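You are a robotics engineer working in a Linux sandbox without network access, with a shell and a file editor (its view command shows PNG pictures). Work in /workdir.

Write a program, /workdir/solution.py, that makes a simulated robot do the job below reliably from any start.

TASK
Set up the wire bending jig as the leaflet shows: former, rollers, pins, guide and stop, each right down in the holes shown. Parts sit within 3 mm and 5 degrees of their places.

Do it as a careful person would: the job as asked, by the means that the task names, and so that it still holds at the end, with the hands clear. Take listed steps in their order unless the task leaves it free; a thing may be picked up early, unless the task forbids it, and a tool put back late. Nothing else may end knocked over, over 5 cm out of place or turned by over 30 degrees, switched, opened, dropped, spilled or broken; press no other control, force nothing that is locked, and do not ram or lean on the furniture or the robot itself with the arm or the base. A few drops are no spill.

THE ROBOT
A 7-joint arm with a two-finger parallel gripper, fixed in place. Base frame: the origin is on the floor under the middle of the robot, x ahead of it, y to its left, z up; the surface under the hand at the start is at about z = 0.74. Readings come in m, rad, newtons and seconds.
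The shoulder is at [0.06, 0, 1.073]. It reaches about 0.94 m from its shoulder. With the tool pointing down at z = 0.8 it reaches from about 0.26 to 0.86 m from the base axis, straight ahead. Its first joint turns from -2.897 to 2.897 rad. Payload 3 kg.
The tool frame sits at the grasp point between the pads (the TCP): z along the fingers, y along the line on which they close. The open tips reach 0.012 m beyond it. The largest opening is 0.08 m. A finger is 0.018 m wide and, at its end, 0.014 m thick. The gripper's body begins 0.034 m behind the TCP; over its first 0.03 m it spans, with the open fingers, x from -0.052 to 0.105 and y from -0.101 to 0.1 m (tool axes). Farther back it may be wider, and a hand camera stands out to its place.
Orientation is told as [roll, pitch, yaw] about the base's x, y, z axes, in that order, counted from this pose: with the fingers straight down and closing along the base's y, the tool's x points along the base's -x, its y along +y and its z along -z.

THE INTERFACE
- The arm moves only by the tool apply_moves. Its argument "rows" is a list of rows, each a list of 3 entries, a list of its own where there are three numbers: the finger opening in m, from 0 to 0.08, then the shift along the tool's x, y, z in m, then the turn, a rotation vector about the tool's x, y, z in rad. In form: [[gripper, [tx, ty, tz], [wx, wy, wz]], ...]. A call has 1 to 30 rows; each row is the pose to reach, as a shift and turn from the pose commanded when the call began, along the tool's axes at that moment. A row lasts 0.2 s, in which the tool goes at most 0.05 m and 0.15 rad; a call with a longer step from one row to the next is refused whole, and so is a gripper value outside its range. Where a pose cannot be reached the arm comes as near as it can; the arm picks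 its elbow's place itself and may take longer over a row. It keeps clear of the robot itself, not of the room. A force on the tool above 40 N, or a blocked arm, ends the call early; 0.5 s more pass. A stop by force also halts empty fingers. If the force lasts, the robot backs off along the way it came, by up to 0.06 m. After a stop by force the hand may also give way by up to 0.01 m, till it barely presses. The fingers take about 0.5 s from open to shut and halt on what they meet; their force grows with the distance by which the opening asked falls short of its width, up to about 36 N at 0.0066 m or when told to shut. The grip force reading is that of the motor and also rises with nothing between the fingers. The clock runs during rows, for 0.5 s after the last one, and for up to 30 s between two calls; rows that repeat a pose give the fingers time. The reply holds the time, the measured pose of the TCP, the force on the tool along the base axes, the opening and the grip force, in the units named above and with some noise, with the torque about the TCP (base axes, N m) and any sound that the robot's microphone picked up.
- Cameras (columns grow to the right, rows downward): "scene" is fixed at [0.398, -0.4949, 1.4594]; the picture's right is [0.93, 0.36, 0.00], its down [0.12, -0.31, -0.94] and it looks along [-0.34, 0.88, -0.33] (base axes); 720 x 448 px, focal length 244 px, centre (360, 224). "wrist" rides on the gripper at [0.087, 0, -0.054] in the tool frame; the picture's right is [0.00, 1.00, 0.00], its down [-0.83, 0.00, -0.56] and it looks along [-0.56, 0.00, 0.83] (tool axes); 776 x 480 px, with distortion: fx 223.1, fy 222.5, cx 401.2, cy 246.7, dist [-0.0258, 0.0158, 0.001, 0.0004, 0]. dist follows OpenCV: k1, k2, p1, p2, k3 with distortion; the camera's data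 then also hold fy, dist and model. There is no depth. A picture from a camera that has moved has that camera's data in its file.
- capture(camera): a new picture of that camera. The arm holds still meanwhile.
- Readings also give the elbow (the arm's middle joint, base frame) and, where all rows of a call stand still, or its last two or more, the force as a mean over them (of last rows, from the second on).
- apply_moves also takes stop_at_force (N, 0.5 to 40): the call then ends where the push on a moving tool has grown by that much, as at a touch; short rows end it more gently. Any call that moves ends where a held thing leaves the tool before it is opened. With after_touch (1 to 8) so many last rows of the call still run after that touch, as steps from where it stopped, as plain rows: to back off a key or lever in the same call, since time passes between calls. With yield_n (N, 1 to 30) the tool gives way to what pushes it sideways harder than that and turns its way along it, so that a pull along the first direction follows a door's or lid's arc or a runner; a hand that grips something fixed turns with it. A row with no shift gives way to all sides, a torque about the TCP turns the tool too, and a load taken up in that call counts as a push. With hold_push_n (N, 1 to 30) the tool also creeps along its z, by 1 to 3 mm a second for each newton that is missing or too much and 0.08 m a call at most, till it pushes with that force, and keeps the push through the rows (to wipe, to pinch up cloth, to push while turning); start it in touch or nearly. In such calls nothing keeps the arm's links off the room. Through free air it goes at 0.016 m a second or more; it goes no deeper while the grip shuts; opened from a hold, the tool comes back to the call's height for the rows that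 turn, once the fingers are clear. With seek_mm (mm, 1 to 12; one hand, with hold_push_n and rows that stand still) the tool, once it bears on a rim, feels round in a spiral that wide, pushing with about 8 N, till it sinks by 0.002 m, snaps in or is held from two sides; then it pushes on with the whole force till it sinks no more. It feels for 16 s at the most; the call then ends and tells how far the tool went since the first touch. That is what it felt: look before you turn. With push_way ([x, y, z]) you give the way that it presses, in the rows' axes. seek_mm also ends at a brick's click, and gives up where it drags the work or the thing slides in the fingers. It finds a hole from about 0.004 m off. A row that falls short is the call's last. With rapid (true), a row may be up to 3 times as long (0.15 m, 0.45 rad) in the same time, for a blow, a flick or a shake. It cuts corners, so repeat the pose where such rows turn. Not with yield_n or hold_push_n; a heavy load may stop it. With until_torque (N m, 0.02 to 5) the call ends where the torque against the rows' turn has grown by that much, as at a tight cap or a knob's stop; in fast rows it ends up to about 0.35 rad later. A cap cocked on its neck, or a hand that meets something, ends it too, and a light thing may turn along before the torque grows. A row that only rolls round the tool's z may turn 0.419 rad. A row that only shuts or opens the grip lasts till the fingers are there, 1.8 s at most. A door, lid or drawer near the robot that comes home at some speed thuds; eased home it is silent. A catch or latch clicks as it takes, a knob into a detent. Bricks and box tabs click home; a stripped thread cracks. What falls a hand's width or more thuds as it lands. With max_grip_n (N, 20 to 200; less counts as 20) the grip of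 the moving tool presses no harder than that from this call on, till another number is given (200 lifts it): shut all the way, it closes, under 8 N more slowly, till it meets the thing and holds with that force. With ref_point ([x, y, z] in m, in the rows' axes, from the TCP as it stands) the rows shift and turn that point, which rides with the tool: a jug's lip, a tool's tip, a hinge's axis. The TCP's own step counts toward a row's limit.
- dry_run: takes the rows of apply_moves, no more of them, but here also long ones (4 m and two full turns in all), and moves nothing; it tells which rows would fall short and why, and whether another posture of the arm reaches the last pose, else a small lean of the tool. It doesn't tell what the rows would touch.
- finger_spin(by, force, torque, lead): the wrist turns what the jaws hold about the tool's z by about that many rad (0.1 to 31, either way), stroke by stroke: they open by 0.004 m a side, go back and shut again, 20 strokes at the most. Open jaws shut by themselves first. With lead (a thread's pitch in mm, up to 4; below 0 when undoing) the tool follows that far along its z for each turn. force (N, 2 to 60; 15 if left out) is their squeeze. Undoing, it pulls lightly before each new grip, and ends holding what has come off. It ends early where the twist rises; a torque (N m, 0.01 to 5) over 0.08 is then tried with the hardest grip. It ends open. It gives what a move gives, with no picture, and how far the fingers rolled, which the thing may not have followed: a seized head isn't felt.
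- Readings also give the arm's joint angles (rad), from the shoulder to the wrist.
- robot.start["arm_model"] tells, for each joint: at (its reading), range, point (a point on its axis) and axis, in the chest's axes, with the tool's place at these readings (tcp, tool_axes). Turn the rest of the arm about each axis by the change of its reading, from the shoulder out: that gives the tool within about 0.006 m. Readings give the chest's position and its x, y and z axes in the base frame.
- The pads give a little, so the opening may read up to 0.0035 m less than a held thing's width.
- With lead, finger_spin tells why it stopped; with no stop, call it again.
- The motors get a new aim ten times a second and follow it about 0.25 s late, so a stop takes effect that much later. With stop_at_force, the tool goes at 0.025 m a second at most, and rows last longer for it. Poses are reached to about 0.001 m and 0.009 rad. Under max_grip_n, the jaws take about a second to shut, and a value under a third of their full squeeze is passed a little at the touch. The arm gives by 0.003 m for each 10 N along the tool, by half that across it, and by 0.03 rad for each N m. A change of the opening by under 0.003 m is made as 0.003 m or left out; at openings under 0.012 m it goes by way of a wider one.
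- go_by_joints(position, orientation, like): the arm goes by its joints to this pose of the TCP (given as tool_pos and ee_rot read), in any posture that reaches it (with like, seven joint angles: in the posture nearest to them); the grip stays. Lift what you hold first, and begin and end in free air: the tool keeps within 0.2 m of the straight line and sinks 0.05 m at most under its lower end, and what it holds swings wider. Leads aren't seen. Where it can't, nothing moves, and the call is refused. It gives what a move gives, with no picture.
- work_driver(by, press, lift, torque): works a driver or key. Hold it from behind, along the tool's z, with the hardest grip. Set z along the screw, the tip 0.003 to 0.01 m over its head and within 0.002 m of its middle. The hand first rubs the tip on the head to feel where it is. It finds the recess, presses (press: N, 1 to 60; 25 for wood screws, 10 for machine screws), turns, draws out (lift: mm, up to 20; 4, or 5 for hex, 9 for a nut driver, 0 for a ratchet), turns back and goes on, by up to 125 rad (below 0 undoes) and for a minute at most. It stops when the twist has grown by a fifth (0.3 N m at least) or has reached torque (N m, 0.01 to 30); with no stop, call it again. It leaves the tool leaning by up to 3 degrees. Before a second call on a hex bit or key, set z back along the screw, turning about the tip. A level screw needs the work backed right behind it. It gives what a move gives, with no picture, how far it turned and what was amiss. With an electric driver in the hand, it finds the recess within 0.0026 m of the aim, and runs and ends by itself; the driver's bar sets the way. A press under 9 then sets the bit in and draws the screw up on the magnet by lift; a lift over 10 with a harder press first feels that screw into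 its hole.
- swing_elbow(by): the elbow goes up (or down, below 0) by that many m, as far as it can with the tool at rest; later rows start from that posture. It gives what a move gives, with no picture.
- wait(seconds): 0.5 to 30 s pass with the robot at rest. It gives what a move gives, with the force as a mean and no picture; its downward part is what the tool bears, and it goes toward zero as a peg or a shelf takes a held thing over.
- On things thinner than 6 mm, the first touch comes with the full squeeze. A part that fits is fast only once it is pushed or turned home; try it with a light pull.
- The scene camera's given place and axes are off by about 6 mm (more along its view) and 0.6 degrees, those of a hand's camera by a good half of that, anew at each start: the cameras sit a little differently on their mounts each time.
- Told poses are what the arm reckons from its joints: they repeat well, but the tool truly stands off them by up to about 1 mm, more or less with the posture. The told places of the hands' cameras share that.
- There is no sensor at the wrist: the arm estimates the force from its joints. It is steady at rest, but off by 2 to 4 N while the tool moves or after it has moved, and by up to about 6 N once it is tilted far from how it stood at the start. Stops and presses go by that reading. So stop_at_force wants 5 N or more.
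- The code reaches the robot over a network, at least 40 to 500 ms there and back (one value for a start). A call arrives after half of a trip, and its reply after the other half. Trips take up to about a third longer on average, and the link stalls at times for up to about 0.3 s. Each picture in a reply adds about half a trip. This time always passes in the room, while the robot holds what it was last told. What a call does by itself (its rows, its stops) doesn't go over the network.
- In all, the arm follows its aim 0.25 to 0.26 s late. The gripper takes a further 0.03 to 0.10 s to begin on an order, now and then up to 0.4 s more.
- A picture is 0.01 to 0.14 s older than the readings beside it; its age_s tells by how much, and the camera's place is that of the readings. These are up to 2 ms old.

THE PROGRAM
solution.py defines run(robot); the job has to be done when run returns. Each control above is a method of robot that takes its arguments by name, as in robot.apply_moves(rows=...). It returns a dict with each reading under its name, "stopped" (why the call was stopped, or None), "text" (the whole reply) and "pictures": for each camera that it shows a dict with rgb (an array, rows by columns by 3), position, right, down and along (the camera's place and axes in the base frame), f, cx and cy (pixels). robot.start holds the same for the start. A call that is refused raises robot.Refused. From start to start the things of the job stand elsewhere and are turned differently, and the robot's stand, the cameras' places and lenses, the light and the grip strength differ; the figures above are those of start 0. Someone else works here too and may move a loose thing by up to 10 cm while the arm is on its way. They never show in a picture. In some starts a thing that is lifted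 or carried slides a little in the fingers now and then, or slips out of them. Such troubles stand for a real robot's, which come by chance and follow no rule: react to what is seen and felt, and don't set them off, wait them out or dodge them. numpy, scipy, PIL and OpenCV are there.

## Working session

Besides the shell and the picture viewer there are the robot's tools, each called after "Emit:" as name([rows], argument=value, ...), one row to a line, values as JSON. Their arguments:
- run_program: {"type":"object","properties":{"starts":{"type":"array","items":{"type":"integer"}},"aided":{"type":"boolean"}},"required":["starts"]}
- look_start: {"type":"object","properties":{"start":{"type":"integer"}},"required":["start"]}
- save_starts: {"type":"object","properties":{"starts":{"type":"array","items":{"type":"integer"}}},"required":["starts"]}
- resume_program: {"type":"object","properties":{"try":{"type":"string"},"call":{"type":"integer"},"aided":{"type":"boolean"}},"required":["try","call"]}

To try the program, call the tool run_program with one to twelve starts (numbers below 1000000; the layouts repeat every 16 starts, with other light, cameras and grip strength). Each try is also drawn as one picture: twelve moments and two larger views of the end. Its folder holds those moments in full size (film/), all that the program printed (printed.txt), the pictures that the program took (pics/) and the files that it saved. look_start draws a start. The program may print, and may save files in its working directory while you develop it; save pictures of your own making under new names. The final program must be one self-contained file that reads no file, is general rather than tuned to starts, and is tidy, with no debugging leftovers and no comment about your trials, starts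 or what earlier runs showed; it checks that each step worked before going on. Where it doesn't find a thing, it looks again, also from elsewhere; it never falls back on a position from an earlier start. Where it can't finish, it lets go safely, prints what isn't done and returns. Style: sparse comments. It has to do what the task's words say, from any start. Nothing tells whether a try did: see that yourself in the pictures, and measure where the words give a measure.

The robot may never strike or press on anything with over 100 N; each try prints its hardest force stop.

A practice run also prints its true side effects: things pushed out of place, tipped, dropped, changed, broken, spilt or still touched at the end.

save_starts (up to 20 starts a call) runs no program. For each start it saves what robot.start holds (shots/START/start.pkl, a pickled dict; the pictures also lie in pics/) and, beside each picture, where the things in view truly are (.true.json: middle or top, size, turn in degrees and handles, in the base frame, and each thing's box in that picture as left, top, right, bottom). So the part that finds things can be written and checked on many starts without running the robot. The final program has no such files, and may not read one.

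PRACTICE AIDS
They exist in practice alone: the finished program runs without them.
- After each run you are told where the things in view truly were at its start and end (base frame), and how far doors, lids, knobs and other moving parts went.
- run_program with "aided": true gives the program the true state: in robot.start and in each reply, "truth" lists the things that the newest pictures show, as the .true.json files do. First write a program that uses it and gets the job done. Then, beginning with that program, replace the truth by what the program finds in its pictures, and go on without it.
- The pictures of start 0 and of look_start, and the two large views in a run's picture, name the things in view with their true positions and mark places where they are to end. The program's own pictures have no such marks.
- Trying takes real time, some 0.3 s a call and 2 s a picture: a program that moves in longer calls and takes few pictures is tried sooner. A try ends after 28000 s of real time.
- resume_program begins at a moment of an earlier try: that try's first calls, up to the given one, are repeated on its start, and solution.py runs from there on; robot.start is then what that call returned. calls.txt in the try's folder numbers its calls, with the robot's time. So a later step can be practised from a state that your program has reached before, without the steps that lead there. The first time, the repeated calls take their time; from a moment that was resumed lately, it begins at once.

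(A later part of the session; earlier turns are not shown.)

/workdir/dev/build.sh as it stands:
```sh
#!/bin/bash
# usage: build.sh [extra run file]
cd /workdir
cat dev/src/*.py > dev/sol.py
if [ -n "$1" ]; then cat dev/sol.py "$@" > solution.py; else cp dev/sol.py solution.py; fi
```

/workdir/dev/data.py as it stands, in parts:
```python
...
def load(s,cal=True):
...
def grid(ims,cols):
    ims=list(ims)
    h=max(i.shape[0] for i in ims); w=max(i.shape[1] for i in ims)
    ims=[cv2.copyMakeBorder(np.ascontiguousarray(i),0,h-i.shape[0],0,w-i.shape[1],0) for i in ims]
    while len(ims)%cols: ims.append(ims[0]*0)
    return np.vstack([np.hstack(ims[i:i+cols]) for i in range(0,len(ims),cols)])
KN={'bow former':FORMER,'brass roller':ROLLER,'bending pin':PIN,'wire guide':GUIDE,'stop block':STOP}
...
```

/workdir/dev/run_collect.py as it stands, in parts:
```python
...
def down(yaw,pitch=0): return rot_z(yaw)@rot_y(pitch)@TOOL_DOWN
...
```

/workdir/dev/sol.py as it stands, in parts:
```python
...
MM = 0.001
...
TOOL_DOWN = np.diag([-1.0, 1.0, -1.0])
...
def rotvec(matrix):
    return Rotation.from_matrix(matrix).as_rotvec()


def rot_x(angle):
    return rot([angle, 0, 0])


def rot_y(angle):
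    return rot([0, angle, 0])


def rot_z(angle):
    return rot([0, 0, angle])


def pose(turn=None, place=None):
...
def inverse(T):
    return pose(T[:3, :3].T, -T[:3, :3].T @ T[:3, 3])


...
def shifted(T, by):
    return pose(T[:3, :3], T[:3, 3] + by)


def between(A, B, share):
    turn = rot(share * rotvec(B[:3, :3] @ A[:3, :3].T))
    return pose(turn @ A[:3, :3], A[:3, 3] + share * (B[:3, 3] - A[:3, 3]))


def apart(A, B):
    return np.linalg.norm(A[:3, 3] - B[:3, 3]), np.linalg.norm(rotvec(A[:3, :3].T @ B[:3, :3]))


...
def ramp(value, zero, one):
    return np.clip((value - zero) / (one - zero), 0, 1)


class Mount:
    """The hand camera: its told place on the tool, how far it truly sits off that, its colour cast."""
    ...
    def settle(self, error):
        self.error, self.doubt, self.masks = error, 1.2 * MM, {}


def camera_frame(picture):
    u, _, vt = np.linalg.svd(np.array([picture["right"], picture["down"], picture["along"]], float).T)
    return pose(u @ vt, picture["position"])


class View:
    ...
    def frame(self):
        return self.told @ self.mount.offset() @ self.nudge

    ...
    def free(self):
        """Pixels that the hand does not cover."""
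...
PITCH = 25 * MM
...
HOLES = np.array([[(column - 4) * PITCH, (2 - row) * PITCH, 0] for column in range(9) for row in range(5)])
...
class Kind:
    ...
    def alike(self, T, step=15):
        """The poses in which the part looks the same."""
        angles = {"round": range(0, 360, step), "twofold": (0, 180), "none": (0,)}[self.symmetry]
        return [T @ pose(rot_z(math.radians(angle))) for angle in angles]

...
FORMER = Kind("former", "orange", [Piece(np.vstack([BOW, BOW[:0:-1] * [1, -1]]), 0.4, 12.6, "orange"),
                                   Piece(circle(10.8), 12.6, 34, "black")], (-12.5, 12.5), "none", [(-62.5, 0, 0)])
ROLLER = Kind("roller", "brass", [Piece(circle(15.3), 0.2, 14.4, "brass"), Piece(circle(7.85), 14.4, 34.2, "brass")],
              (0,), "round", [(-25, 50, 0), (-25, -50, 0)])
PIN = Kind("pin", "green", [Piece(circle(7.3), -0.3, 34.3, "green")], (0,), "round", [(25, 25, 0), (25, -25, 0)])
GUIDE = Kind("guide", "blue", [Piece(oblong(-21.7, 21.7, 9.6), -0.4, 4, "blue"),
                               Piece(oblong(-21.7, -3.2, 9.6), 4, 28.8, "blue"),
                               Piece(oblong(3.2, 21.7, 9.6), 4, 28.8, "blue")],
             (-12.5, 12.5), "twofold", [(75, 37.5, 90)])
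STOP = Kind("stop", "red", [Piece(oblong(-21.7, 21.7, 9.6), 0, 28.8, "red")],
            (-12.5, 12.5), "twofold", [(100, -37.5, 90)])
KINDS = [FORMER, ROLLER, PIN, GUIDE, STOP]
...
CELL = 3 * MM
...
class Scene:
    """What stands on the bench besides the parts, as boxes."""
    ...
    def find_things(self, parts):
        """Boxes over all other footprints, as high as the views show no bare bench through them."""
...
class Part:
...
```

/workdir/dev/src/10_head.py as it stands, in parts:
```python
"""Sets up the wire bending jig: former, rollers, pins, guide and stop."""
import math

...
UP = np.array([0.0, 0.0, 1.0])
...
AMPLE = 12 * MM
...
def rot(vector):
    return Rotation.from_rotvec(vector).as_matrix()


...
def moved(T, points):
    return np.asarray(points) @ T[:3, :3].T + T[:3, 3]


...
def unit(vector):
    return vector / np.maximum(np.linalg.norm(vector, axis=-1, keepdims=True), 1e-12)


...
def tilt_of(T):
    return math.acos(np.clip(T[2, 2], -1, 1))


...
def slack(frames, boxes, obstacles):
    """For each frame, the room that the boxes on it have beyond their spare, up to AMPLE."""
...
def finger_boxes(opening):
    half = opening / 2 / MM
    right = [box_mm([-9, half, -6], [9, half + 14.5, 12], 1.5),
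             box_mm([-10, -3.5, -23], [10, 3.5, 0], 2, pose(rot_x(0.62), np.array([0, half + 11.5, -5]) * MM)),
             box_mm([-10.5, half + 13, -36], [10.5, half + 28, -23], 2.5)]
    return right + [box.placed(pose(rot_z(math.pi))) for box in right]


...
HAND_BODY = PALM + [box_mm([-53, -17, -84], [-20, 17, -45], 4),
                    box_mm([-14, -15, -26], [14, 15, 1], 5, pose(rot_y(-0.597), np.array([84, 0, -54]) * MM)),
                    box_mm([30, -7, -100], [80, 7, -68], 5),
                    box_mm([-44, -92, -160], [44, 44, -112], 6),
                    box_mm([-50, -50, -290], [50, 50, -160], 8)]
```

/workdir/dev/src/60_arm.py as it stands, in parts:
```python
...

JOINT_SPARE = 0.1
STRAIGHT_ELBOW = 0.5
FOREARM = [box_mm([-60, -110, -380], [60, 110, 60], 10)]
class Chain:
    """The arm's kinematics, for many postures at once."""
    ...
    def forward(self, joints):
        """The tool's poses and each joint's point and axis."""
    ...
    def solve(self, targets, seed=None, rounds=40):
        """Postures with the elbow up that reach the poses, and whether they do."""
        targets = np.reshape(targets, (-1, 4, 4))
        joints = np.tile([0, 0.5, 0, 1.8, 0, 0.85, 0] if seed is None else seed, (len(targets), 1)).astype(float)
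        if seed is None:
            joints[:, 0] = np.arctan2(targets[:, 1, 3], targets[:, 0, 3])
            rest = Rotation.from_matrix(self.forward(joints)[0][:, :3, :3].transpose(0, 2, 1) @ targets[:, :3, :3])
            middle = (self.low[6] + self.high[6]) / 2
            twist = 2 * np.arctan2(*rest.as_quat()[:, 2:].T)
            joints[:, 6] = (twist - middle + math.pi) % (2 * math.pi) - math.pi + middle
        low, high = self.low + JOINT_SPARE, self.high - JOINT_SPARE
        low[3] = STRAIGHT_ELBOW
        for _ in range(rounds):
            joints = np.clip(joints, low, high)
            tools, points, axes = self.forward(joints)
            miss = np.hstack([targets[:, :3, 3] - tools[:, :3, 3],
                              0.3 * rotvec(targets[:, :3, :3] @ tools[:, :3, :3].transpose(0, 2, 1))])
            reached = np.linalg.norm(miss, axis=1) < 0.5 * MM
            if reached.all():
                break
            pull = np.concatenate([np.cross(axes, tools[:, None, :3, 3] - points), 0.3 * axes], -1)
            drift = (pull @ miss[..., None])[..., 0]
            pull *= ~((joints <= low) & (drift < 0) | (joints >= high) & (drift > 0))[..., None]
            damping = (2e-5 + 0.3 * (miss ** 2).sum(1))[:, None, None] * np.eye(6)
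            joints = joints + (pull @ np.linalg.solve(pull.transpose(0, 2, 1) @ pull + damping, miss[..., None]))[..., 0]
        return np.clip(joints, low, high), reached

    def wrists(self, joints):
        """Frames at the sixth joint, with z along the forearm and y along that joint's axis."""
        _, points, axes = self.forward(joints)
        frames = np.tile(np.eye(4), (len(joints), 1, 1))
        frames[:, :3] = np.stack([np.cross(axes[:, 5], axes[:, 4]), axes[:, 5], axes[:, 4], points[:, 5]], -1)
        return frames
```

```bash
cd /workdir; cat > dev/t15.py <<'E'
from data import *
L=pickle.load(open('runs/009_start15/log.pkl','rb'))
m=Mount(L['told']); m.settle(L['err']); m.grey=L['grey']; m.bench=L['bench']
ims=[]
print([t[0] for t in L['log']])
k=0
for i,(tag,c,w,T) in enumerate(L['log']):
    if tag in('pre','closed','lifted') or (tag in('hover','in') and L['log'][i-1][0]=='lifted' or (tag=='in' and L['log'][i-2][0]=='lifted')):
        v=View(c,m,w); im=v.rgb[170:400,290:510,::-1].copy(); f=v.free[170:400,290:510]
        im=cv2.resize((255*(im/255)**0.7).astype(np.uint8),None,fx=1.7,fy=1.7,interpolation=cv2.INTER_CUBIC); f=cv2.resize(f,im.shape[1::-1],interpolation=cv2.INTER_NEAREST)
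        cs,_=cv2.findContours(f,cv2.RETR_LIST,cv2.CHAIN_APPROX_NONE); cv2.drawContours(im,cs,-1,(255,0,255),1)
        cv2.putText(im,tag,(5,20),0,0.6,(255,255,255),2); ims.append(im)
cv2.imwrite('v/a.png',grid(ims,5))
E
python dev/t15.py
```

```text
['', '', '', '', '', '', '', 'pre', 'closed', 'lifted', 'hover', 'in', 'hover', 'in', 'hover', 'in', 'check', 'check', '', '', '', 'pre', 'closed', 'lifted', 'hover', 'in', 'hover', 'in', 'hover', 'in', 'hover', 'in', 'hover', 'in', 'check', 'check', '', '', '', 'pre', 'closed', 'lifted', 'hover', 'in', 'hover', 'in', 'check', 'check']
```

View /workdir/v/a.png

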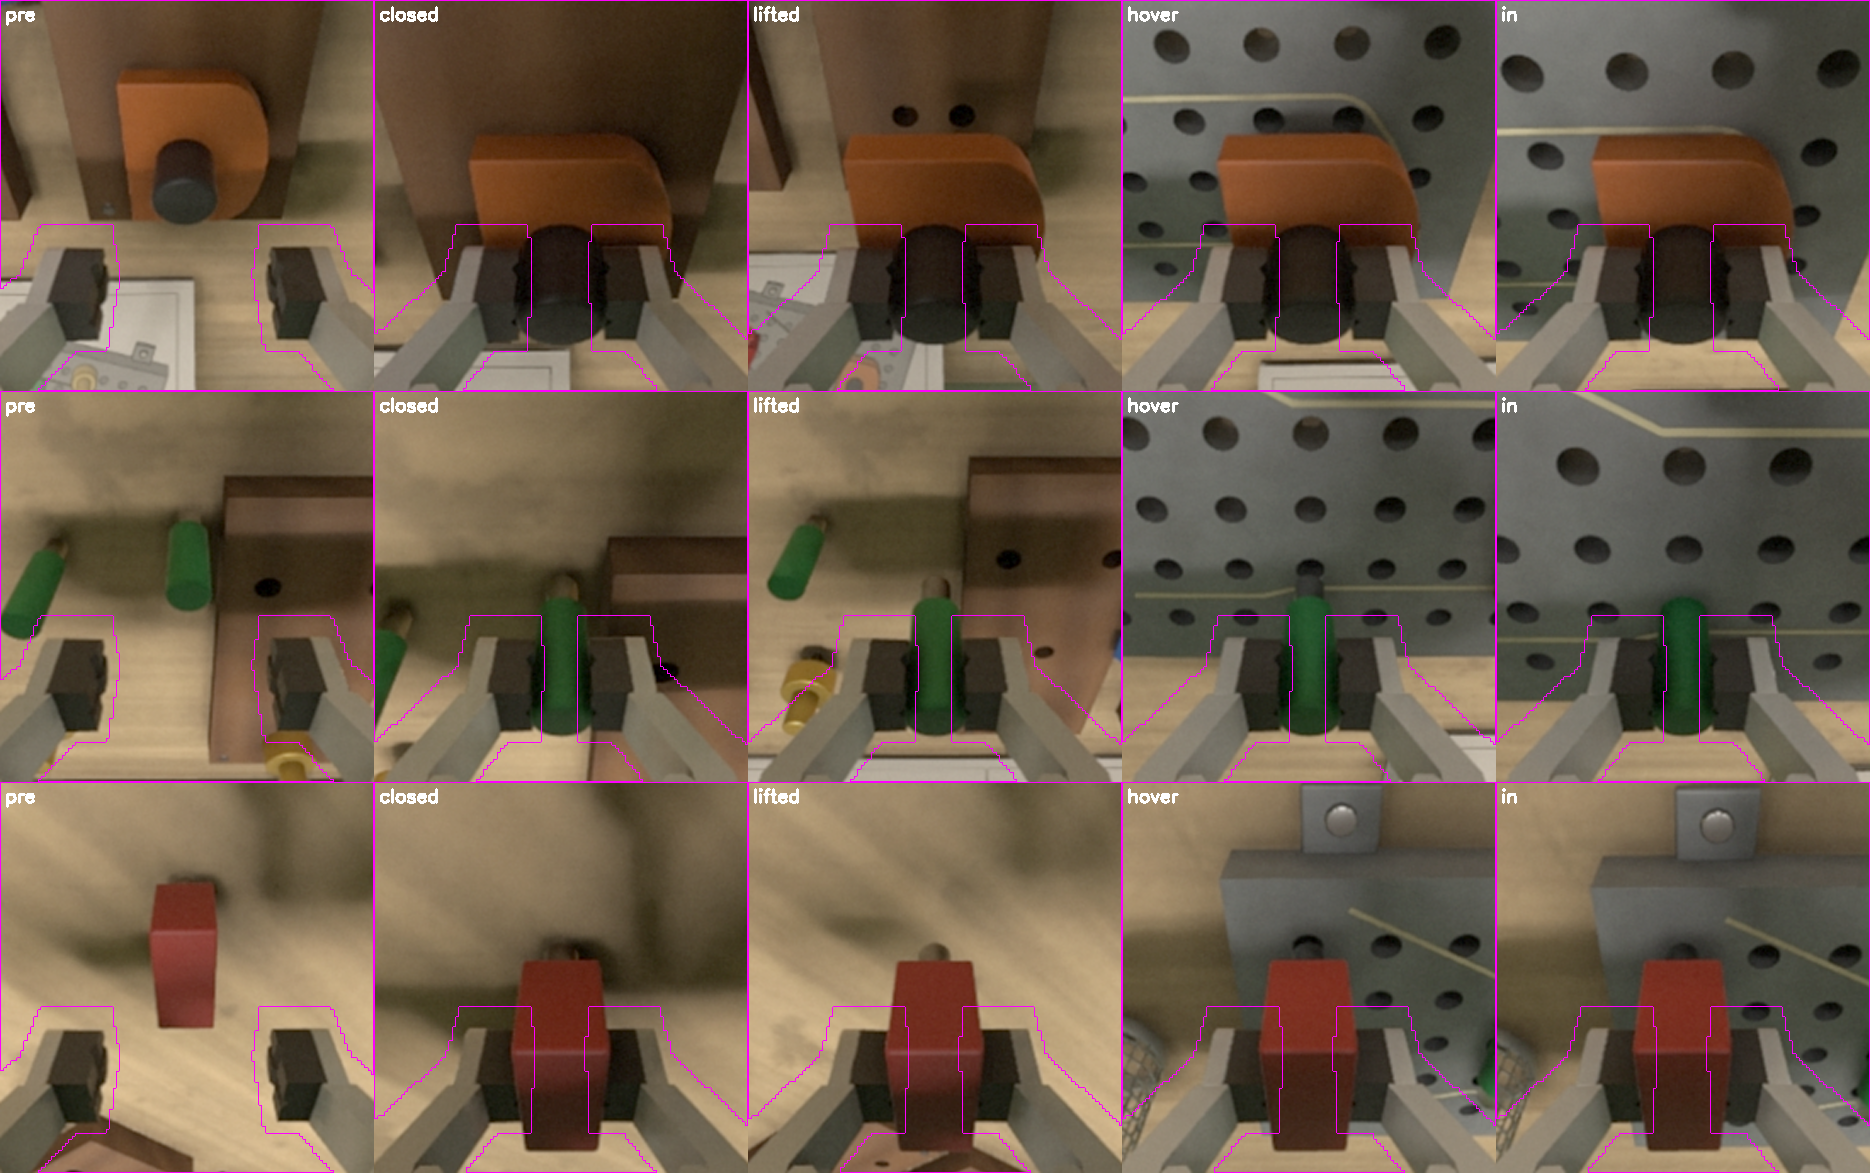

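```bash
cd /workdir; cat >> dev/src/60_arm.py <<'E'


def tool_of(reading):
    return pose(Rotation.from_euler("xyz", reading["ee_rot"]).as_matrix() @ TOOL_DOWN, reading["tool_pos"])


def line(A, B, step=30 * MM, turn=0.11):
    """The poses after A on the straight way to B."""
    distance, angle = apart(A, B)
    count = max(1, math.ceil(max(distance / step, angle / turn)))
    return [between(A, B, k / count) for k in range(1, count + 1)]


class Arm:
    """Moves the arm and keeps track of the pose that it was last told."""

    def __init__(self, robot):
        self.robot, self.chain = robot, Chain(robot.start)
        self.reading = robot.start
        self.aim, self.opening = self.tool, float(np.clip(self.width, 0, WIDEST))
        self.mount = Mount(inverse(self.tool) @ camera_frame(robot.start["pictures"]["wrist"]))

    @property
    def tool(self):
        return tool_of(self.reading)

    @property
    def width(self):
        return self.reading["grip_width"]

    @property
    def joints(self):
        return np.array(self.reading["joint angles"], float)

    def rows(self, poses):
        steps = [inverse(self.aim) @ T for T in poses]
        return [[self.opening, step[:3, 3].tolist(), rotvec(step[:3, :3]).tolist()] for step in steps]

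    def follow(self, poses, opening=None, **options):
        """Goes through the poses. Gives the reason if the arm stopped on the way, else None."""
        if opening is not None:
            self.opening = float(min(opening, WIDEST))
        for first in range(0, len(poses), 30):
            batch = poses[first:first + 30]
            self.reading = self.robot.apply_moves(rows=self.rows(batch), **options)
            self.aim = batch[-1]
            distance, angle = apart(self.aim, self.tool)
            if angle > 0.03:
                self.aim = self.tool
            elif distance > 3 * MM or self.reading["stopped"]:
                self.aim = pose(self.aim[:3, :3], self.tool[:3, 3])
            if self.reading["stopped"]:
                return self.reading["stopped"]
        return None

    def go(self, T, step=30 * MM, **options):
        return self.follow(line(self.aim, T, step) + [T], **options)

    def shift(self, by, step=10 * MM, **options):
        return self.go(shifted(self.aim, by), step, **options)

    def trim(self, T):
        """Makes up for what the tool lags behind its aim, so that it stands at T."""
        tool = self.tool
        return self.go(pose(T[:3, :3] @ tool[:3, :3].T @ self.aim[:3, :3], self.aim[:3, 3] + T[:3, 3] - tool[:3, 3]), 5 * MM)

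    def grip(self, opening):
        return self.follow([self.aim] * 4, opening)

    def reaches(self, poses):
        some = [poses[k] for k in np.unique(np.linspace(0, len(poses) - 1, 30).round().astype(int))]
        return "every row is in reach" in self.robot.dry_run(rows=self.rows(some))["text"]

    def look(self):
        return View(self.robot.capture(camera="wrist")["pictures"]["wrist"], self.mount, self.width)
E
sed -i 's|^JOINT_SPARE = 0.1|WIDEST = 0.08\nJOINT_SPARE = np.array([0.1] * 6 + [0.3])|' dev/src/60_arm.py
cat > dev/r3.py <<'E'
np.set_printoptions(precision=3,suppress=True,linewidth=170)
def run(robot):
    a=Arm(robot)
    a.go(pose(TOOL_DOWN,[0.55,0.33,0.95]))
    P=np.array([0.839,0.437,0.781]); az=math.atan2(P[1],P[0]-0.06)
    def G(p,back,spin=0,up=0):
        R=rot_z(az)@rot_y(-math.radians(p))@TOOL_DOWN@rot_z(spin); return pose(R,P-back*R[:,2]+[0,0,up])
    for p,b,sp in ((30,0.003,0),(35,0.003,0),(40,0.003,0),(48,0.003,0),(48,-0.003,0),(48,0.003,-2.9),(40,0.003,1.5),(35,0.008,0)):
        T=G(p,b,sp); pre=G(p,b+0.05,sp,0.03)
        r=robot.dry_run(rows=a.rows(line(a.aim,pre,0.1,0.3)+[T])); j,ok=a.chain.solve(T,rounds=80)
        print(p,b,sp,ok,j[0],'|',r['text'],list(r))
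    P=np.array([0.06,0,1.073])+0.937*np.array([math.cos(az)*0.98,math.sin(az)*0.98,-0.199]); print(P)
    for p,b,sp in ((58,0.003,0),(45,0.003,0)):
        s=a.go(G(p,0.06,sp)); print(s,a.joints,apart(a.tool,a.aim))
        T=G(p,b,sp); s=a.go(T,0.004,stop_at_force=8); print(s,a.joints,apart(a.tool,T),a.reading['ft_force'],a.reading['text'][:300])
        a.trim(T); print(apart(a.tool,T))
        a.go(G(p,0.06,sp))
    a.go(pose(TOOL_DOWN,[0.55,0.2,0.95])); print(a.joints)
    for p in (-0.5,-0.8,-1.0,-1.2,-0.8,-0.5,0):
        T=pose(rot_y(p)@TOOL_DOWN,[0.58,0.1,0.87]); s=a.go(T); print(p,s,a.joints,a.chain.solve(T),a.reading['t'],a.reading['ft_force'])
    for p in (-0.8,-1.25,0,0.8,1.25,0):
        T=pose(rot_x(p)@TOOL_DOWN@rot_z(-1.57),[0.5,0.0,0.9]); s=a.go(T); print(p,s,a.joints,a.chain.solve(T),a.reading['t'],a.reading['ft_force'])
E
bash dev/build.sh dev/r3.py
```

```text
(no output)
```

Emit:
run_program(starts=[0], aided=true)

```text
start 0: the program ran to its end; ended at 58 s after 31 calls; force stops 0; side effects: none; picture: runs/010_start0/film.png
truly, at the start (base frame, m): bow former middle [0.839, 0.437, 0.764], turned 88.0 degrees; brass roller middle [0.773, 0.263, 0.755], turned 94.0 degrees; brass roller middle [0.688, 0.345, 0.762], turned -140.0 degrees; bending pin middle [0.465, 0.355, 0.764], turned 145.0 degrees; bending pin middle [0.578, 0.336, 0.764], turned -151.0 degrees; wire guide middle [0.61, 0.405, 0.765], turned -90.0 degrees; stop block middle [0.356, 0.355, 0.761], turned 134.0 degrees
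truly, at the end (base frame, m): bow former middle [0.839, 0.437, 0.764], turned 88.0 degrees; brass roller middle [0.773, 0.263, 0.755], turned 94.0 degrees; brass roller middle [0.688, 0.345, 0.762], turned -140.0 degrees; bending pin middle [0.465, 0.355, 0.764], turned 145.0 degrees; bending pin middle [0.578, 0.336, 0.764], turned -151.0 degrees; wire guide middle [0.61, 0.405, 0.765], turned -90.0 degrees; stop block middle [0.356, 0.355, 0.761], turned 134.0 degrees; bending jig leaflet middle [0.892, 0.156, 0.873], turned -92.0 degrees
.0]
torque: [0.26, -0.3, 0.04]
grip_width: 0.08
grasp_force: 0.1
joint angles: [0.494, 1.326, 0.035, 0.702, -0.058, 0.332, 0.026]
elbow: [0.3459, 0.158, 1.0689]
joints allow a turn about the tool's z of:
(np.float64(0.0006675430938552516), np.float64(0.0034059862858883))
[ 0.506  0.112 -0.119  2.271  0.021  0.761  0.372]
-0.5 None [ 0.74   0.326 -0.616  2.55  -0.487 -0.197  0.7  ] (array([[ 0.691,  0.307, -0.498,  2.574, -0.138, -0.194,  0.391]]), array([ True])) 28.1 [-1.7, 1.2, -1.7]
-0.8 None [ 1.005  0.531 -0.78   2.625 -0.105 -0.592  0.545] (array([[ 1.011,  0.456, -0.753,  2.61 , -0.   , -0.476,  0.433]]), array([False])) 32.5 [-2.3, -0.2, -2.7]
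-1.0 None [ 1.375  0.792 -1.038  2.621  0.019 -0.592  0.796] (array([[ 1.407,  0.701, -1.071,  2.596, -0.   , -0.476,  0.738]]), array([False])) 34.6 [-2.8, 1.5, -1.1]
-1.2 None [ 1.375  0.792 -1.038  2.621  0.019 -0.592  0.796] (array([[ 1.812,  1.487, -1.209,  2.589, -0.   , -0.476,  1.58 ]]), array([False])) 35.5 [-2.8, 1.6, -1.1]
-0.8 None [ 1.375  0.792 -1.038  2.621  0.019 -0.592  0.796] (array([[ 1.011,  0.456, -0.753,  2.61 , -0.   , -0.476,  0.433]]), array([False])) 36.5 [-2.8, 1.6, -1.1]
-0.5 None [ 0.757  0.328 -0.642  2.545 -0.536 -0.195  0.742] (array([[ 0.691,  0.307, -0.498,  2.574, -0.138, -0.194,  0.391]]), array([ True])) 38.2 [-1.4, 1.9, -1.1]
0 None [-0.016  0.279  0.199  2.297 -0.094  0.572  0.255] (array([[ 0.185,  0.27 ,  0.005,  2.299, -0.002,  0.572,  0.191]]), array([ True])) 40.2 [-1.0, -0.1, -1.0]
-0.8 None [ 0.07   0.14   0.183  2.436 -0.942  1.073 -0.627] (array([[ 0.474,  0.138, -0.225,  2.444, -0.9  ,  1.034, -0.654]]), array([ True])) 44.3 [-1.8, 2.3, 1.0]
-1.25 None [ 0.218  0.356  0.19   2.302 -1.108  1.518 -0.421] (array([[ 0.66 ,  0.357, -0.263,  2.317, -1.016,  1.396, -0.478]]), array([ True])) 46.2 [-2.6, 3.2, 3.2]
0 None [-0.087 -0.012  0.089  2.599  0.003  0.552 -1.567] (array([[-0.   , -0.01 , -0.   ,  2.596, -0.   ,  0.555, -1.57 ]]), array([ True])) 49.5 [-1.0, -0.2, -0.5]
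0.8 None [-0.232  0.134 -0.017  2.44   0.93   1.056 -2.503] (array([[-0.475,  0.139,  0.225,  2.444,  0.9  ,  1.033, -2.486]]), array([ True])) 52.1 [-0.7, -1.5, -2.8]
1.25 None [-0.368  0.346 -0.035  2.311  1.079  1.471 -2.695] (array([[-0.66 ,  0.358,  0.263,  2.318,  1.015,  1.396, -2.662]]), array([ True])) 54.2 [-0.1, -2.5, -4.0]
0 None [-0.075 -0.01   0.077  2.597  0.002  0.553 -1.573] (array([[-0.   , -0.01 , -0.   ,  2.596, -0.   ,  0.555, -1.57 ]]), array([ True])) 57.6 [-0.1, 0.3, 0.5]
```

```bash
cd /workdir; head -c 3500 runs/010_start0/printed.txt
```

```text
30 0.003 0 [False] [ 0.512  1.628 -0.003  0.5    0.004  0.767 -0.   ] | would fall short: row 4 (row 4: the arm is stretched; short by 0.016 m and 0.0 rad; no clear posture reaches the last pose from here) ['stopped', 'text', 'would fall short', 'truth', 'pictures']
35 0.003 0 [False] [ 0.512  1.537 -0.002  0.5    0.003  0.493 -0.001] | every row is in reach ['stopped', 'text', 'every row is in reach', 'truth', 'pictures']
40 0.003 0 [ True] [ 0.513  1.469 -0.004  0.671  0.008  0.303 -0.003] | every row is in reach ['stopped', 'text', 'every row is in reach', 'truth', 'pictures']
48 0.003 0 [ True] [ 0.514  1.468 -0.005  0.755  0.014  0.081 -0.009] | every row is in reach ['stopped', 'text', 'every row is in reach', 'truth', 'pictures']
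48 -0.003 0 [ True] [ 0.514  1.542 -0.006  0.626  0.014  0.136 -0.007] | every row is in reach ['stopped', 'text', 'every row is in reach', 'truth', 'pictures']
48 0.003 -2.9 [ True] [ 0.514  1.468 -0.005  0.754  0.014  0.082 -2.909] | would fall short: row 10, 11 (row 10: joint 7 at its end (1 is at the shoulder); short by 0.018 m and 0.175 rad; another posture of the arm reaches the last pose) ['stopped', 'text', 'would fall short', 'truth', 'pictures']
40 0.003 1.5 [ True] [ 0.514  1.47  -0.005  0.67   0.008  0.304  1.497] | every row is in reach ['stopped', 'text', 'every row is in reach', 'truth', 'pictures']
35 0.008 0 [ True] [ 0.513  1.462 -0.003  0.627  0.005  0.442 -0.002] | every row is in reach ['stopped', 'text', 'every row is in reach', 'truth', 'pictures']
[0.861 0.449 0.887]
None [ 0.524  1.03  -0.031  1.318 -0.056 -0.215  0.075] (np.float64(0.0005057060104948539), np.float64(0.007416252741545802))
None [ 0.506  1.346  0.     0.801 -0.058 -0.012  0.056] (np.float64(0.000739437074864782), np.float64(0.0052536535695488)) [-3.1, -0.3, -2.6] t: 12.3
tool_pos: [0.8587, 0.4475, 0.8876]
ee_rot: [-0.003, -1.009, 0.51]
ft_force: [-3.1, -0.3, -2.6]
torque: [0.12, -0.52, -0.05]
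grip_width: 0.08
grasp_force: 0.1
joint angles: [0.506, 1.346, 0.0, 0.801, -0.058, -0.012, 0.056]
elbow: [0.3461, 0.1579, 1.0629]
joints allow a turn about the tool's z
(np.float64(0.000751042748495878), np.float64(0.007361571142739834))
None [ 0.49   0.991  0.024  1.218 -0.066  0.148  0.047] (np.float64(0.0007403670056274898), np.float64(0.0034059862858883))
None [ 0.494  1.326  0.035  0.702 -0.058  0.332  0.026] (np.float64(0.0007417580639013458), np.float64(0.0034059862858883)) [-2.1, -1.3, -2.0] t: 20.3
tool_pos: [0.8591, 0.4475, 0.8888]
ee_rot: [0.0, -0.782, 0.511]
ft_force: [-2.1, -1.3, -2.0]
torque: [0.26, -0.3, 0.04]
grip_width: 0.08
grasp_force: 0.1
joint angles: [0.494, 1.326, 0.035, 0.702, -0.058, 0.332, 0.026]
elbow: [0.3459, 0.158, 1.0689]
joints allow a turn about the tool's z of:
(np.float64(0.0006675430938552516), np.float64(0.0034059862858883))
[ 0.506  0.112 -0.119  2.271  0.021  0.761  0.372]
-0.5 None [ 0.74   0.326 -0.616  2.55  -0.487 -0.197  0.7  ] (array([[ 0.691,  0.307, -0.498,  2.574, -0.138, -0.194,  0.391]]), array([ True])) 28.1 [-1.7, 1.2, -1.7]
-0.8 None [ 1.005  0.531 -0.78   2.625 -0.105 -0.592  0.545] (array([[ 1.011,  0.456, -0.753,  2.61 , -0.   , -0.476,  0.433]]), array([False])) 32.5 [-2.3, -0.2, -2.7]
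-1.0 None [ 1.375  0.792 -1.038  2.621  0.019 -0.592  0.796] (array([[ 1.407,  0.701, -1.071,  2.596, -0.   , -0.476,  0.738]]), array([False])) 34.6 [-2.8, 1.5, -1.1]
-1.2 None [ 1.375  0.792 -1.038  2.621  0.019 -0.592  0.796] (array([[ 1.812,  1.487, -1.209,  2.589, -0.   , -0.476,  1.
```

```bash
cd /workdir; python - <<'E'
s=open('dev/src/60_arm.py').read()
s=s.replace('''            if self.reading["stopped"]:
                return self.reading["stopped"]
''','''            if self.reading["stopped"] or distance > 6 * MM or angle > 0.06:
                return self.reading["stopped"] or "the arm fell short"
''')
s=s.replace('''        return np.clip(joints, low, high), reached
''','''        return np.clip(joints, low, high), reached & (np.abs(joints[:, 2]) < 0.9)
''')
open('dev/src/60_arm.py','w').write(s)
E
cat > dev/src/70_plan.py <<'E'


# ---------------------------------------------------------------- planning grips and ways

BACK_OFF = 40 * MM
PAD_MIDDLE = 3 * MM
ALL_ROUND = range(0, 360, 15)

# Where the pads take a part (mm, degrees): x, height, the height they must stay above, turns, width, cost.
BLOCK_HANDLES = [(0, 18, 0, [0], 19.2, 0), (0, 18, 0, [90], 43.4, 0.05),
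                 (12.5, 18, 0, [0], 19.2, 0.4), (-12.5, 18, 0, [0], 19.2, 0.4)]
HANDLES = {FORMER: [(0, 24, 12.6, ALL_ROUND, 21.6, 0), (5, 8, 0, [0, 180], 64.6, 0.5), (-4.3, 8, 0, [90, 270], 52.3, 0.8)],
           ROLLER: [(0, 10, 0, [0], 30.6, 0), (0, 25, 14.4, [0], 15.7, 0.1)],
           PIN: [(0, 17, 0, [0], 14.6, 0), (0, 25, 0, [0], 14.6, 0.1)],
           GUIDE: BLOCK_HANDLES, STOP: BLOCK_HANDLES}
BLOCK_RESTS = [rot_x(math.pi / 2), rot_y(math.pi / 2)]
RESTS = {FORMER: [rot_y(math.pi / 2)], ROLLER: [rot_y(math.radians(72))], PIN: [rot_y(math.pi / 2)],
         GUIDE: BLOCK_RESTS, STOP: BLOCK_RESTS}


def backed(tools, distance):
    return tools @ pose(None, [0, 0, -distance])


def hand_boxes(opening):
    return finger_boxes(min(opening, WIDEST)) + HAND_BODY


@functools.lru_cache(None)
def grips_of(kind):
    """Poses of the tool in the part's frame, the widths that they span and their costs."""
    frames, widths, costs = [], [], []
    for x, height, floor, turns, width, cost in HANDLES[kind]:
        some, offs = [], []
        for turn, pitch, off in itertools.product(np.radians(turns), np.radians(np.arange(-90, 91, 7.5)), (0, 3, 6)):
            if off == 0 or abs(pitch) > 0.3:
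                z = max(height, floor + 2.5 + 9 * (abs(math.cos(pitch)) + abs(math.sin(pitch))))
                pads = pose(rot_z(turn), [x * MM, 0, z * MM]) @ pose(rot_y(pitch) @ TOOL_DOWN, [np.sign(pitch) * off * MM, 0, 0])
                some.append(backed(pads, PAD_MIDDLE))
                offs.append(off)
        clear = slack(some, hand_boxes((width + 10) * MM), kind.boxes) > 0
        frames += [frame for frame, good in zip(some, clear) if good]
        widths += [width * MM] * clear.sum()
        costs += list(cost + 0.012 * np.array(offs)[clear] ** 2)
    return np.array(frames), np.array(widths), np.array(costs)


def lean_cost(tools):
    lean = np.arccos(np.clip(-tools[..., 2, 2], -1, 1))
    slope = np.abs(tools[..., 2, 1])
    return np.where((lean < 1.4) & (slope < 0.55), 0.5 * lean ** 2 + 0.1 * lean + 2 * slope, np.inf)


class Transfer:
    """One way to take a part and set it down. goal is the part's pose then; seats tells whether in holes."""

    def __init__(self, cost, pick, width, play, goal, seats):
        self.cost, self.pick, self.width, self.play, self.goal, self.seats = cost, pick, width, play, goal, seats


class Planner:
    def __init__(self, chain, scene, others):
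        self.chain, self.scene, self.others = chain, scene, others
        self.obstacles = ([scene.bench] + scene.blockers + scene.trays + scene.things
                          + [box for part in others for box in part.boxes])

    def postures(self, tools, seed=None):
        """The postures for the poses and what they cost: infinite where out of reach or not clear."""
        joints, reached = self.chain.solve(tools, seed)
        room = slack(self.chain.wrists(joints), FOREARM, self.obstacles)
        cost = (0.8 * ramp(joints[:, 3], 0.95, 0.5) + 0.3 * np.abs(joints[:, 2]) + 0.3 * ramp(room, AMPLE, 0)
                + 0.03 * np.abs(joints[:, 6]))
        return joints, np.where(reached & (room > 0), cost, np.inf)

    def rate(self, tools, openings):
        """What it costs to come to these poses and to leave them along the fingers."""
        cost = lean_cost(tools)
        for opening in np.unique(openings):
            k = np.flatnonzero((openings == opening) & np.isfinite(cost))
            for distance, weight in ((0, 0.3), (BACK_OFF / 2, 0.3), (BACK_OFF, 0)):
                room = slack(backed(tools[k], distance), hand_boxes(opening), self.obstacles)
                cost[k] += np.where(room >= 0, weight * ramp(room, AMPLE, 0) ** 2, np.inf)
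                k = k[room >= 0]
        k = np.flatnonzero(np.isfinite(cost))
        if len(k):
            joints, posture = self.postures(tools[k])
            cost[k] += posture
            for near in (backed(tools[k], BACK_OFF), pose(None, BACK_OFF * UP) @ tools[k]):
                cost[k[~self.chain.solve(near, joints, 12)[1]]] = np.inf
        return cost

    def cheapest(self, goals, frames, openings, costs, count):
        """The best pairs of a goal and a grip as (cost, goal, grip)."""
        tools = goals[:, None] @ frames[None]
        bounds = lean_cost(tools) + costs
        order = np.argsort(bounds, axis=None)[:np.isfinite(bounds).sum()]
        best = []
        for first in range(0, len(order), 400):
            goal, grip = np.unravel_index(order[first:first + 400], bounds.shape)
            if len(best) == count and best[-1][0] < bounds[goal[0], grip[0]]:
                break
            rated = zip(self.rate(tools[goal, grip], openings[grip]) + costs[goal, grip], goal, grip)
            best = sorted(best + [entry for entry in rated if np.isfinite(entry[0])])[:count]
        return best

    def vacant(self, kind, goals, spare):
        boxes = [box for part in self.others for box in part.boxes] + self.scene.things + self.scene.leaflets
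        return np.array(goals)[slack(goals, kind.boxes, boxes) > spare]

    def spare_holes(self, kind):
        """Free seats along the plate's rim, where a part can be stood up and taken anew."""
        goals = []
        for hole, turn in itertools.product(HOLES, range(0, 360, 360 if kind.symmetry == "round" else 90)):
            T = pose(rot_z(math.radians(turn)), hole) @ pose(None, -kind.pegs[0])
            pegs = moved(T, kind.pegs)
            on_plate = (np.abs(pegs[:, :2]) < [4.5 * PITCH, 2.5 * PITCH]).all()
            if on_plate and (np.abs(T[:2, 3]) > [3.2 * PITCH, 1.2 * PITCH]).any():
                goals.append(self.scene.plate @ T)
        return self.vacant(kind, goals, 0.9 * AMPLE)

    def spare_bench(self, kind):
        """Poses in which the part lies still on open bench."""
        grid = self.scene.grid
        free = self.scene.bare.copy()
        for part in self.others:
            free &= np.linalg.norm(grid - part.centre, axis=-1) > part.kind.radius
        room = np.minimum(ndimage.distance_transform_edt(np.pad(free, 1))[1:-1, 1:-1] * CELL, 0.11)
        worth = room - 0.2 * np.abs(np.hypot(grid[..., 0], grid[..., 1]) - 0.55)
        worth -= 0.05 * np.linalg.norm(grid - self.scene.plate[:3, 3] - [0, 0.15, 0], axis=-1)
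        goals = []
        for _ in range(2):
            spot = grid.reshape(-1, 3)[worth.argmax()]
            worth[np.linalg.norm(grid - spot, axis=-1) < 0.1] = -1
            for rest, turn in itertools.product(RESTS[kind], range(0, 360, 30)):
                R = rot_z(math.radians(turn)) @ rest
                place = spot - R @ kind.middle
                goals.append(pose(R, [*place[:2], self.scene.level - (kind.corners @ R.T)[:, 2].min()]))
        return self.vacant(kind, goals, 0.9 * AMPLE)

    def set_downs(self, kind, places, extra, frames, openings, costs, count):
        """The best ways to leave the part at one of the places, as (cost, its pose, grip)."""
        goals = np.array([kind.alike(place) for place in places]).reshape(-1, 4, 4)
        extra = np.repeat(extra, len(goals) // max(len(places), 1))
        return [(cost, goals[goal], grip)
                for cost, goal, grip in self.cheapest(goals, frames, openings, costs + extra[:, None], count)]

    def transfers(self, kind, T, seat, depth=2, count=6):
        """Ways to bring the part to its seat, or else a step nearer, the best first."""
        frames, widths, costs = grips_of(kind)
        if kind.symmetry == "round":
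            T = pose(rot_z(math.atan2(T[1, 2], T[0, 2])) @ rot_y(tilt_of(T)), T[:3, 3])
        poses = np.array(kind.alike(T))
        picks = np.full((len(poses), len(frames)), np.inf)
        plays = np.zeros_like(picks)
        for play, extra in ((12 * MM, 0), (7 * MM, 0.6)):
            which, grip = np.nonzero(np.isinf(picks))
            picks[which, grip] = self.rate(poses[which] @ frames[grip], widths[grip] + play) + costs[grip] + extra
            plays[which, grip] = play
        which, costs = picks.argmin(0), picks.min(0)

        def ways(places, extra, seats, count):
            found = self.set_downs(kind, places, extra, frames, widths + 8 * MM, costs, count)
            return [Transfer(cost, poses[which[k]] @ frames[k], widths[k], plays[which[k], k], goal, seats)
                    for cost, goal, k in found]

        options = ways([seat], [0.0], True, count)
        if not options or options[0].cost > REGRIP_COST + costs.min():
            holes = self.spare_holes(kind)
            options += ways(holes, np.full(len(holes), REGRIP_COST), True, count)
        if depth > 1 and np.isfinite(costs).any() and (not options or min(way.cost for way in options) > 3 * REGRIP_COST):
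            rests = self.spare_bench(kind)
            after = np.array([min([way.cost for way in self.transfers(kind, rest, seat, depth - 1, 1)] + [np.inf])
                              for rest in rests])
            options += ways(rests, after + REGRIP_COST, False, count)
        return sorted(options, key=lambda way: way.cost)

    def route(self, start, joints, goal, boxes):
        """Poses from start to goal along which the boxes on the tool, and the forearm, keep clear."""
        ends = np.array([joints, self.chain.solve(goal, rounds=80)[0][0]])
        need = min(0.7 * AMPLE, *slack([start, goal], boxes, self.obstacles)) - 0.5 * MM
        a, b = start[:3, 3], goal[:3, 3]
        ways = [([a, b], 0, 1)]
        for rise, retreat in itertools.product((0, 0.04, 0.09, 0.16, 0.24), (0, 0.06, 0.14, 0.24)):
            height = max(a[2], b[2]) + rise
            vias = [np.array([*(end[:2] - unit(end[:2]) * min(retreat, max(np.linalg.norm(end[:2]) - 0.45, 0))), height])
                    for end in (a, b)]
            ways.append(([a, *vias, b], 1, 2))
        best, most = None, -np.inf
        for corners, first, last in sorted(ways, key=lambda way: np.linalg.norm(np.diff(way[0], axis=0), axis=1).sum()):
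            places, shares_turned = [a], [0.0]
            for k, (here, there) in enumerate(zip(corners, corners[1:])):
                turns = np.abs(ends[1] - ends[0]).max() + apart(start, goal)[1] if k == first else 0
                steps = math.ceil(max(np.linalg.norm(there - here) / (15 * MM), turns / 0.09, 1))
                places += list(np.linspace(here, there, steps + 1)[1:])
                shares_turned += list(np.linspace(k > first, k >= first, steps + 1)[1:])
            share = np.array(shares_turned)[:, None]
            seeds = ends[0] + share * (ends[1] - ends[0])
            tools = self.chain.forward(seeds)[0]
            errors = [rotvec(T[:3, :3] @ tool[:3, :3].T) for T, tool in ((start, tools[0]), (goal, tools[-1]))]
            tools[:, :3, :3] = rot((1 - share) * errors[0] + share * errors[1]) @ tools[:, :3, :3]
            tools[:, :3, 3] = places
            room = slack(tools, boxes, self.obstacles).min()
            if room > most and np.isfinite(self.postures(tools[2:], seeds[2:])[1]).all():
                best, most = list(tools[1:]), room
                if room >= need:
                    break
        return best if most >= min(need, 0) else None
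E
sed -i 's/^PAD_MIDDLE = 3 \* MM/PAD_MIDDLE = 3 * MM\nREGRIP_COST = 1.2/' dev/src/70_plan.py
sed -i 's/^import math/import functools\nimport itertools\nimport math/' dev/src/10_head.py
python - <<'E'
s=open('/workdir/dev/src/60_arm.py').read()
s=s.replace('''        joints = np.tile([0, 0.5, 0, 1.8, 0, 0.85, 0] if seed is None else seed, (len(targets), 1)).astype(float)
''','''        joints = np.zeros((len(targets), 7)) + ([0, 0.5, 0, 1.8, 0, 0.85, 0] if seed is None else seed)
''')
open('/workdir/dev/src/60_arm.py','w').write(s)
E
cat > dev/t16.py <<'E'
from data import *
poses=pickle.load(open('dev/poses.pkl','rb'))
def lean(T): return '%2.0f(%+.0f)'%(np.degrees(math.acos(-T[2,2].clip(-1,1))),np.degrees(math.atan2(-T[1,2],-T[0,2])))
for s in map(int,sys.argv[1:]):
    D=load(s); vs=D['views']['survey']+D['views']['cal']; sc=Scene(D['plate'],vs); ch=Chain(D['start'])
    parts=[Part(KN[t['name']],poses[s,k],1) for k,t in enumerate(D['parts'])]
    if s==31: parts[0].T=pose(None,np.array(D['parts'][0]['centre'])-[0,0,0.0085])
    sc.find_things(parts); done=[]; print('==',s)
    for kind in KINDS:
        for place in kind.places:
            p=[p for p in parts if p.kind is kind and p not in done][0]; seat=D['plate']@place
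            pl=Planner(ch,sc,[q for q in parts if q is not p]); o=[]
            for n in range(4):
                t0=time.time(); W=pl.transfers(kind,p.T,seat)
                if not W: o.append('NONE'); break
                w=W[0]; Tn=p.T if kind.symmetry!='round' else None
                direct=np.linalg.norm(w.goal[:3,3]-seat[:3,3])<1e-4
                o.append('t%.0f c%.2f w%.0f+%.0f lean%s -> %s %.1fs'%(np.degrees(tilt_of(p.T)),w.cost,w.width*1000,w.play*1000,lean(w.pick),'seat' if direct else ('hole%s'%np.round(moved(inverse(D['plate']),w.goal[:3,3])[:2]*1000) if w.seats else 'bench%s'%np.round(w.goal[:2,3],2)),time.time()-t0))
                p.T=w.goal
                if direct: break
            done.append(p)
            if len(o)>1 or o==['NONE'] or w.cost>0.9: print('  ',kind.name,' | '.join(o))
E
bash dev/build.sh; time python dev/t16.py 16 17 18 19
```

```text
== 16
   former NONE
   roller t93 c2.38 w31+12 lean 3(-0) -> bench[0.44 0.14] 8.4s | t72 c0.66 w16+12 lean42(+30) -> seat 0.4s
== 17
   roller t92 c2.43 w16+12 lean47(-92) -> seat 1.3s
   roller t70 c2.11 w31+12 lean 5(+178) -> bench[ 0.47 -0.24] 9.0s | t72 c0.71 w16+12 lean42(-30) -> seat 0.3s
   guide t44 c1.51 w43+12 lean22(+102) -> seat 0.0s
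   stop t3 c1.08 w19+12 lean12(-178) -> seat 0.2s
== 18
   roller t110 c2.52 w31+12 lean20(-91) -> bench[ 0.41 -0.25] 9.2s | t72 c0.71 w16+12 lean42(-30) -> seat 0.3s
== 19
   roller t92 c2.30 w31+12 lean 2(-0) -> bench[0.4  0.34] 8.3s | t72 c0.71 w16+12 lean42(+60) -> seat 0.3s
   stop NONE
real	0m58.338s
user	0m59.543s
sys	0m0.634s
```

```bash
cd /workdir; cat > dev/t17.py <<'E'
from data import *
poses=pickle.load(open('dev/poses.pkl','rb'))
s,k=int(sys.argv[1]),int(sys.argv[2])
D=load(s); vs=D['views']['survey']+D['views']['cal']; sc=Scene(D['plate'],vs); ch=Chain(D['start'])
parts=[Part(KN[t['name']],poses[s,j],1) for j,t in enumerate(D['parts'])]; sc.find_things(parts); p=parts[k]; kind=p.kind
pl=Planner(ch,sc,[q for q in parts if q is not p])
frames,widths,costs=grips_of(kind); print(len(frames),p.T[:3,3],[moved(b.frame,-b.half*[1,-1,1]) for b in sc.leaflets])
res=[]
for T in kind.alike(p.T):
    tools=T@frames; j,ok=ch.solve(tools,rounds=80); ok&=np.isfinite(lean_cost(tools))
    for i in np.flatnonzero(ok):
        B=hand_boxes(widths[i]+0.007); r=[slack(tools[i],[b],pl.obstacles)[0] for b in B]; w=np.argmin(r)
        o=np.argmin([slack(tools[i],[B[w]],[ob])[0] for ob in pl.obstacles])
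        res.append((min(r)*1000,w,o,slack(ch.wrists(j[i:i+1]),FOREARM,pl.obstacles)[0]*1000,np.degrees(math.acos(-tools[i,2,2])),np.degrees(math.atan2(tools[i,1,2],tools[i,0,2])),widths[i]*1000,costs[i],*j[i]))
np.set_printoptions(precision=2)
print(np.array(sorted(res,reverse=True)[:12]))
E
python dev/t17.py 16 6; python dev/t17.py 19 4
```

```text
1554 [0.8392 0.4407 0.7568] [array([0.6793, 0.9   , 0.7426]), array([ 0.7935, -0.24  ,  0.7426]), array([0.8044, 0.3691, 0.7426])]
[[ 12.     0.     0.   -28.01  51.65  -1.91  21.6    0.11   0.77   1.56  -0.66   0.63  -0.18   0.38  -2.  ]
 [ 12.     0.     0.   -28.29  51.65  -1.91  21.6    0.43   0.8    1.54  -0.66   0.7   -0.19   0.35  -1.99]
 [ 12.     0.     0.   -29.21  59.15  -1.77  21.6    0.     0.82   1.63  -0.85   0.63  -0.21   0.31  -1.8 ]
 [ 12.     0.     0.   -30.91  51.65  -1.91  21.6    0.     0.74   1.63  -0.69   0.5   -0.11   0.43  -2.04]
 [ 12.     0.     0.   -35.41  51.65  -1.91  52.3    1.23   0.79   1.57  -0.68   0.67  -0.17   0.34  -1.99]
 [ 10.54   2.     6.   -35.07  51.65  -1.91  52.3    0.91   0.76   1.6   -0.67   0.59  -0.16   0.38  -2.  ]
 [  7.23   8.     0.   -32.61  66.65  -1.65  21.6    0.     0.81   1.63  -0.85   0.61  -0.62   0.31  -1.42]
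 [  6.13   6.     6.   -61.98  59.    13.38  21.6    0.43   0.84   1.6   -0.77   0.81   0.23  -0.04  -2.43]
 [  4.01   8.     0.   -36.52  59.15  -1.77  52.3    0.91   0.83   1.63  -0.85   0.66  -0.26   0.28  -1.75]
 [  3.97   8.     0.   -31.08  59.15  -1.77  52.3    0.8    0.74   1.63  -0.69   0.55  -0.48   0.35  -1.7 ]
 [  3.6    6.     6.   -61.83  59.    13.38  21.6    0.11   0.82   1.62  -0.78   0.76   0.23  -0.02  -2.42]
 [  3.46   6.     6.   -40.29  51.5   13.28  21.6    0.43   0.75   1.49  -0.52   0.82   0.01   0.08  -2.47]]
248 [0.8882 0.3324 0.756 ] [array([0.6826, 0.9   , 0.742 ]), array([0.8094, 0.2011, 0.742 ])]
[]
```

```bash
cd /workdir; sed -i 's/np.abs(joints\[:, 2\]) < 0.9/np.abs(joints[:, 2]) < 1.5/' dev/src/60_arm.py; bash dev/build.sh; cat >> dev/t17.py <<'E'
j=np.array(sorted(res,reverse=True)[0][-7:])[None]; W=ch.wrists(j); print(W[0])
for ob in pl.obstacles:
    r=slack(W,FOREARM,[ob])[0]
    if r<0.01: print(r,ob.frame[:3,3],ob.half)
E
python dev/t17.py 16 6 | tail -8; python dev/t17.py 19 4
```

```text
-0.0006194685828972337 [0.69 0.35 0.78] [0.01 0.   0.01]
-0.00043559770690360447 [0.69 0.35 0.78] [0.01 0.   0.01]
0.0002958361318386969 [0.69 0.35 0.78] [0.01 0.   0.01]
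-0.010078656192681857 [0.61 0.41 0.76] [0.02 0.01 0.  ]
-0.028009120172607246 [0.61 0.39 0.78] [0.01 0.01 0.01]
-0.017773915368784546 [0.61 0.42 0.78] [0.01 0.01 0.01]
-0.0023262913945972605 [0.61 0.39 0.75] [0.   0.   0.01]
0.00795001864940136 [0.61 0.42 0.75] [0.   0.   0.01]
248 [0.8882 0.3324 0.756 ] [array([0.6826, 0.9   , 0.742 ]), array([0.8094, 0.2011, 0.742 ])]
[]Traceback (most recent call last):
  File "/workdir/dev/t17.py", line 17, in <module>
    j=np.array(sorted(res,reverse=True)[0][-7:])[None]; W=ch.wrists(j); print(W[0])
               ~~~~~~~~~~~~~~~~~~~~~~~~^^^
IndexError: list index out of range
```

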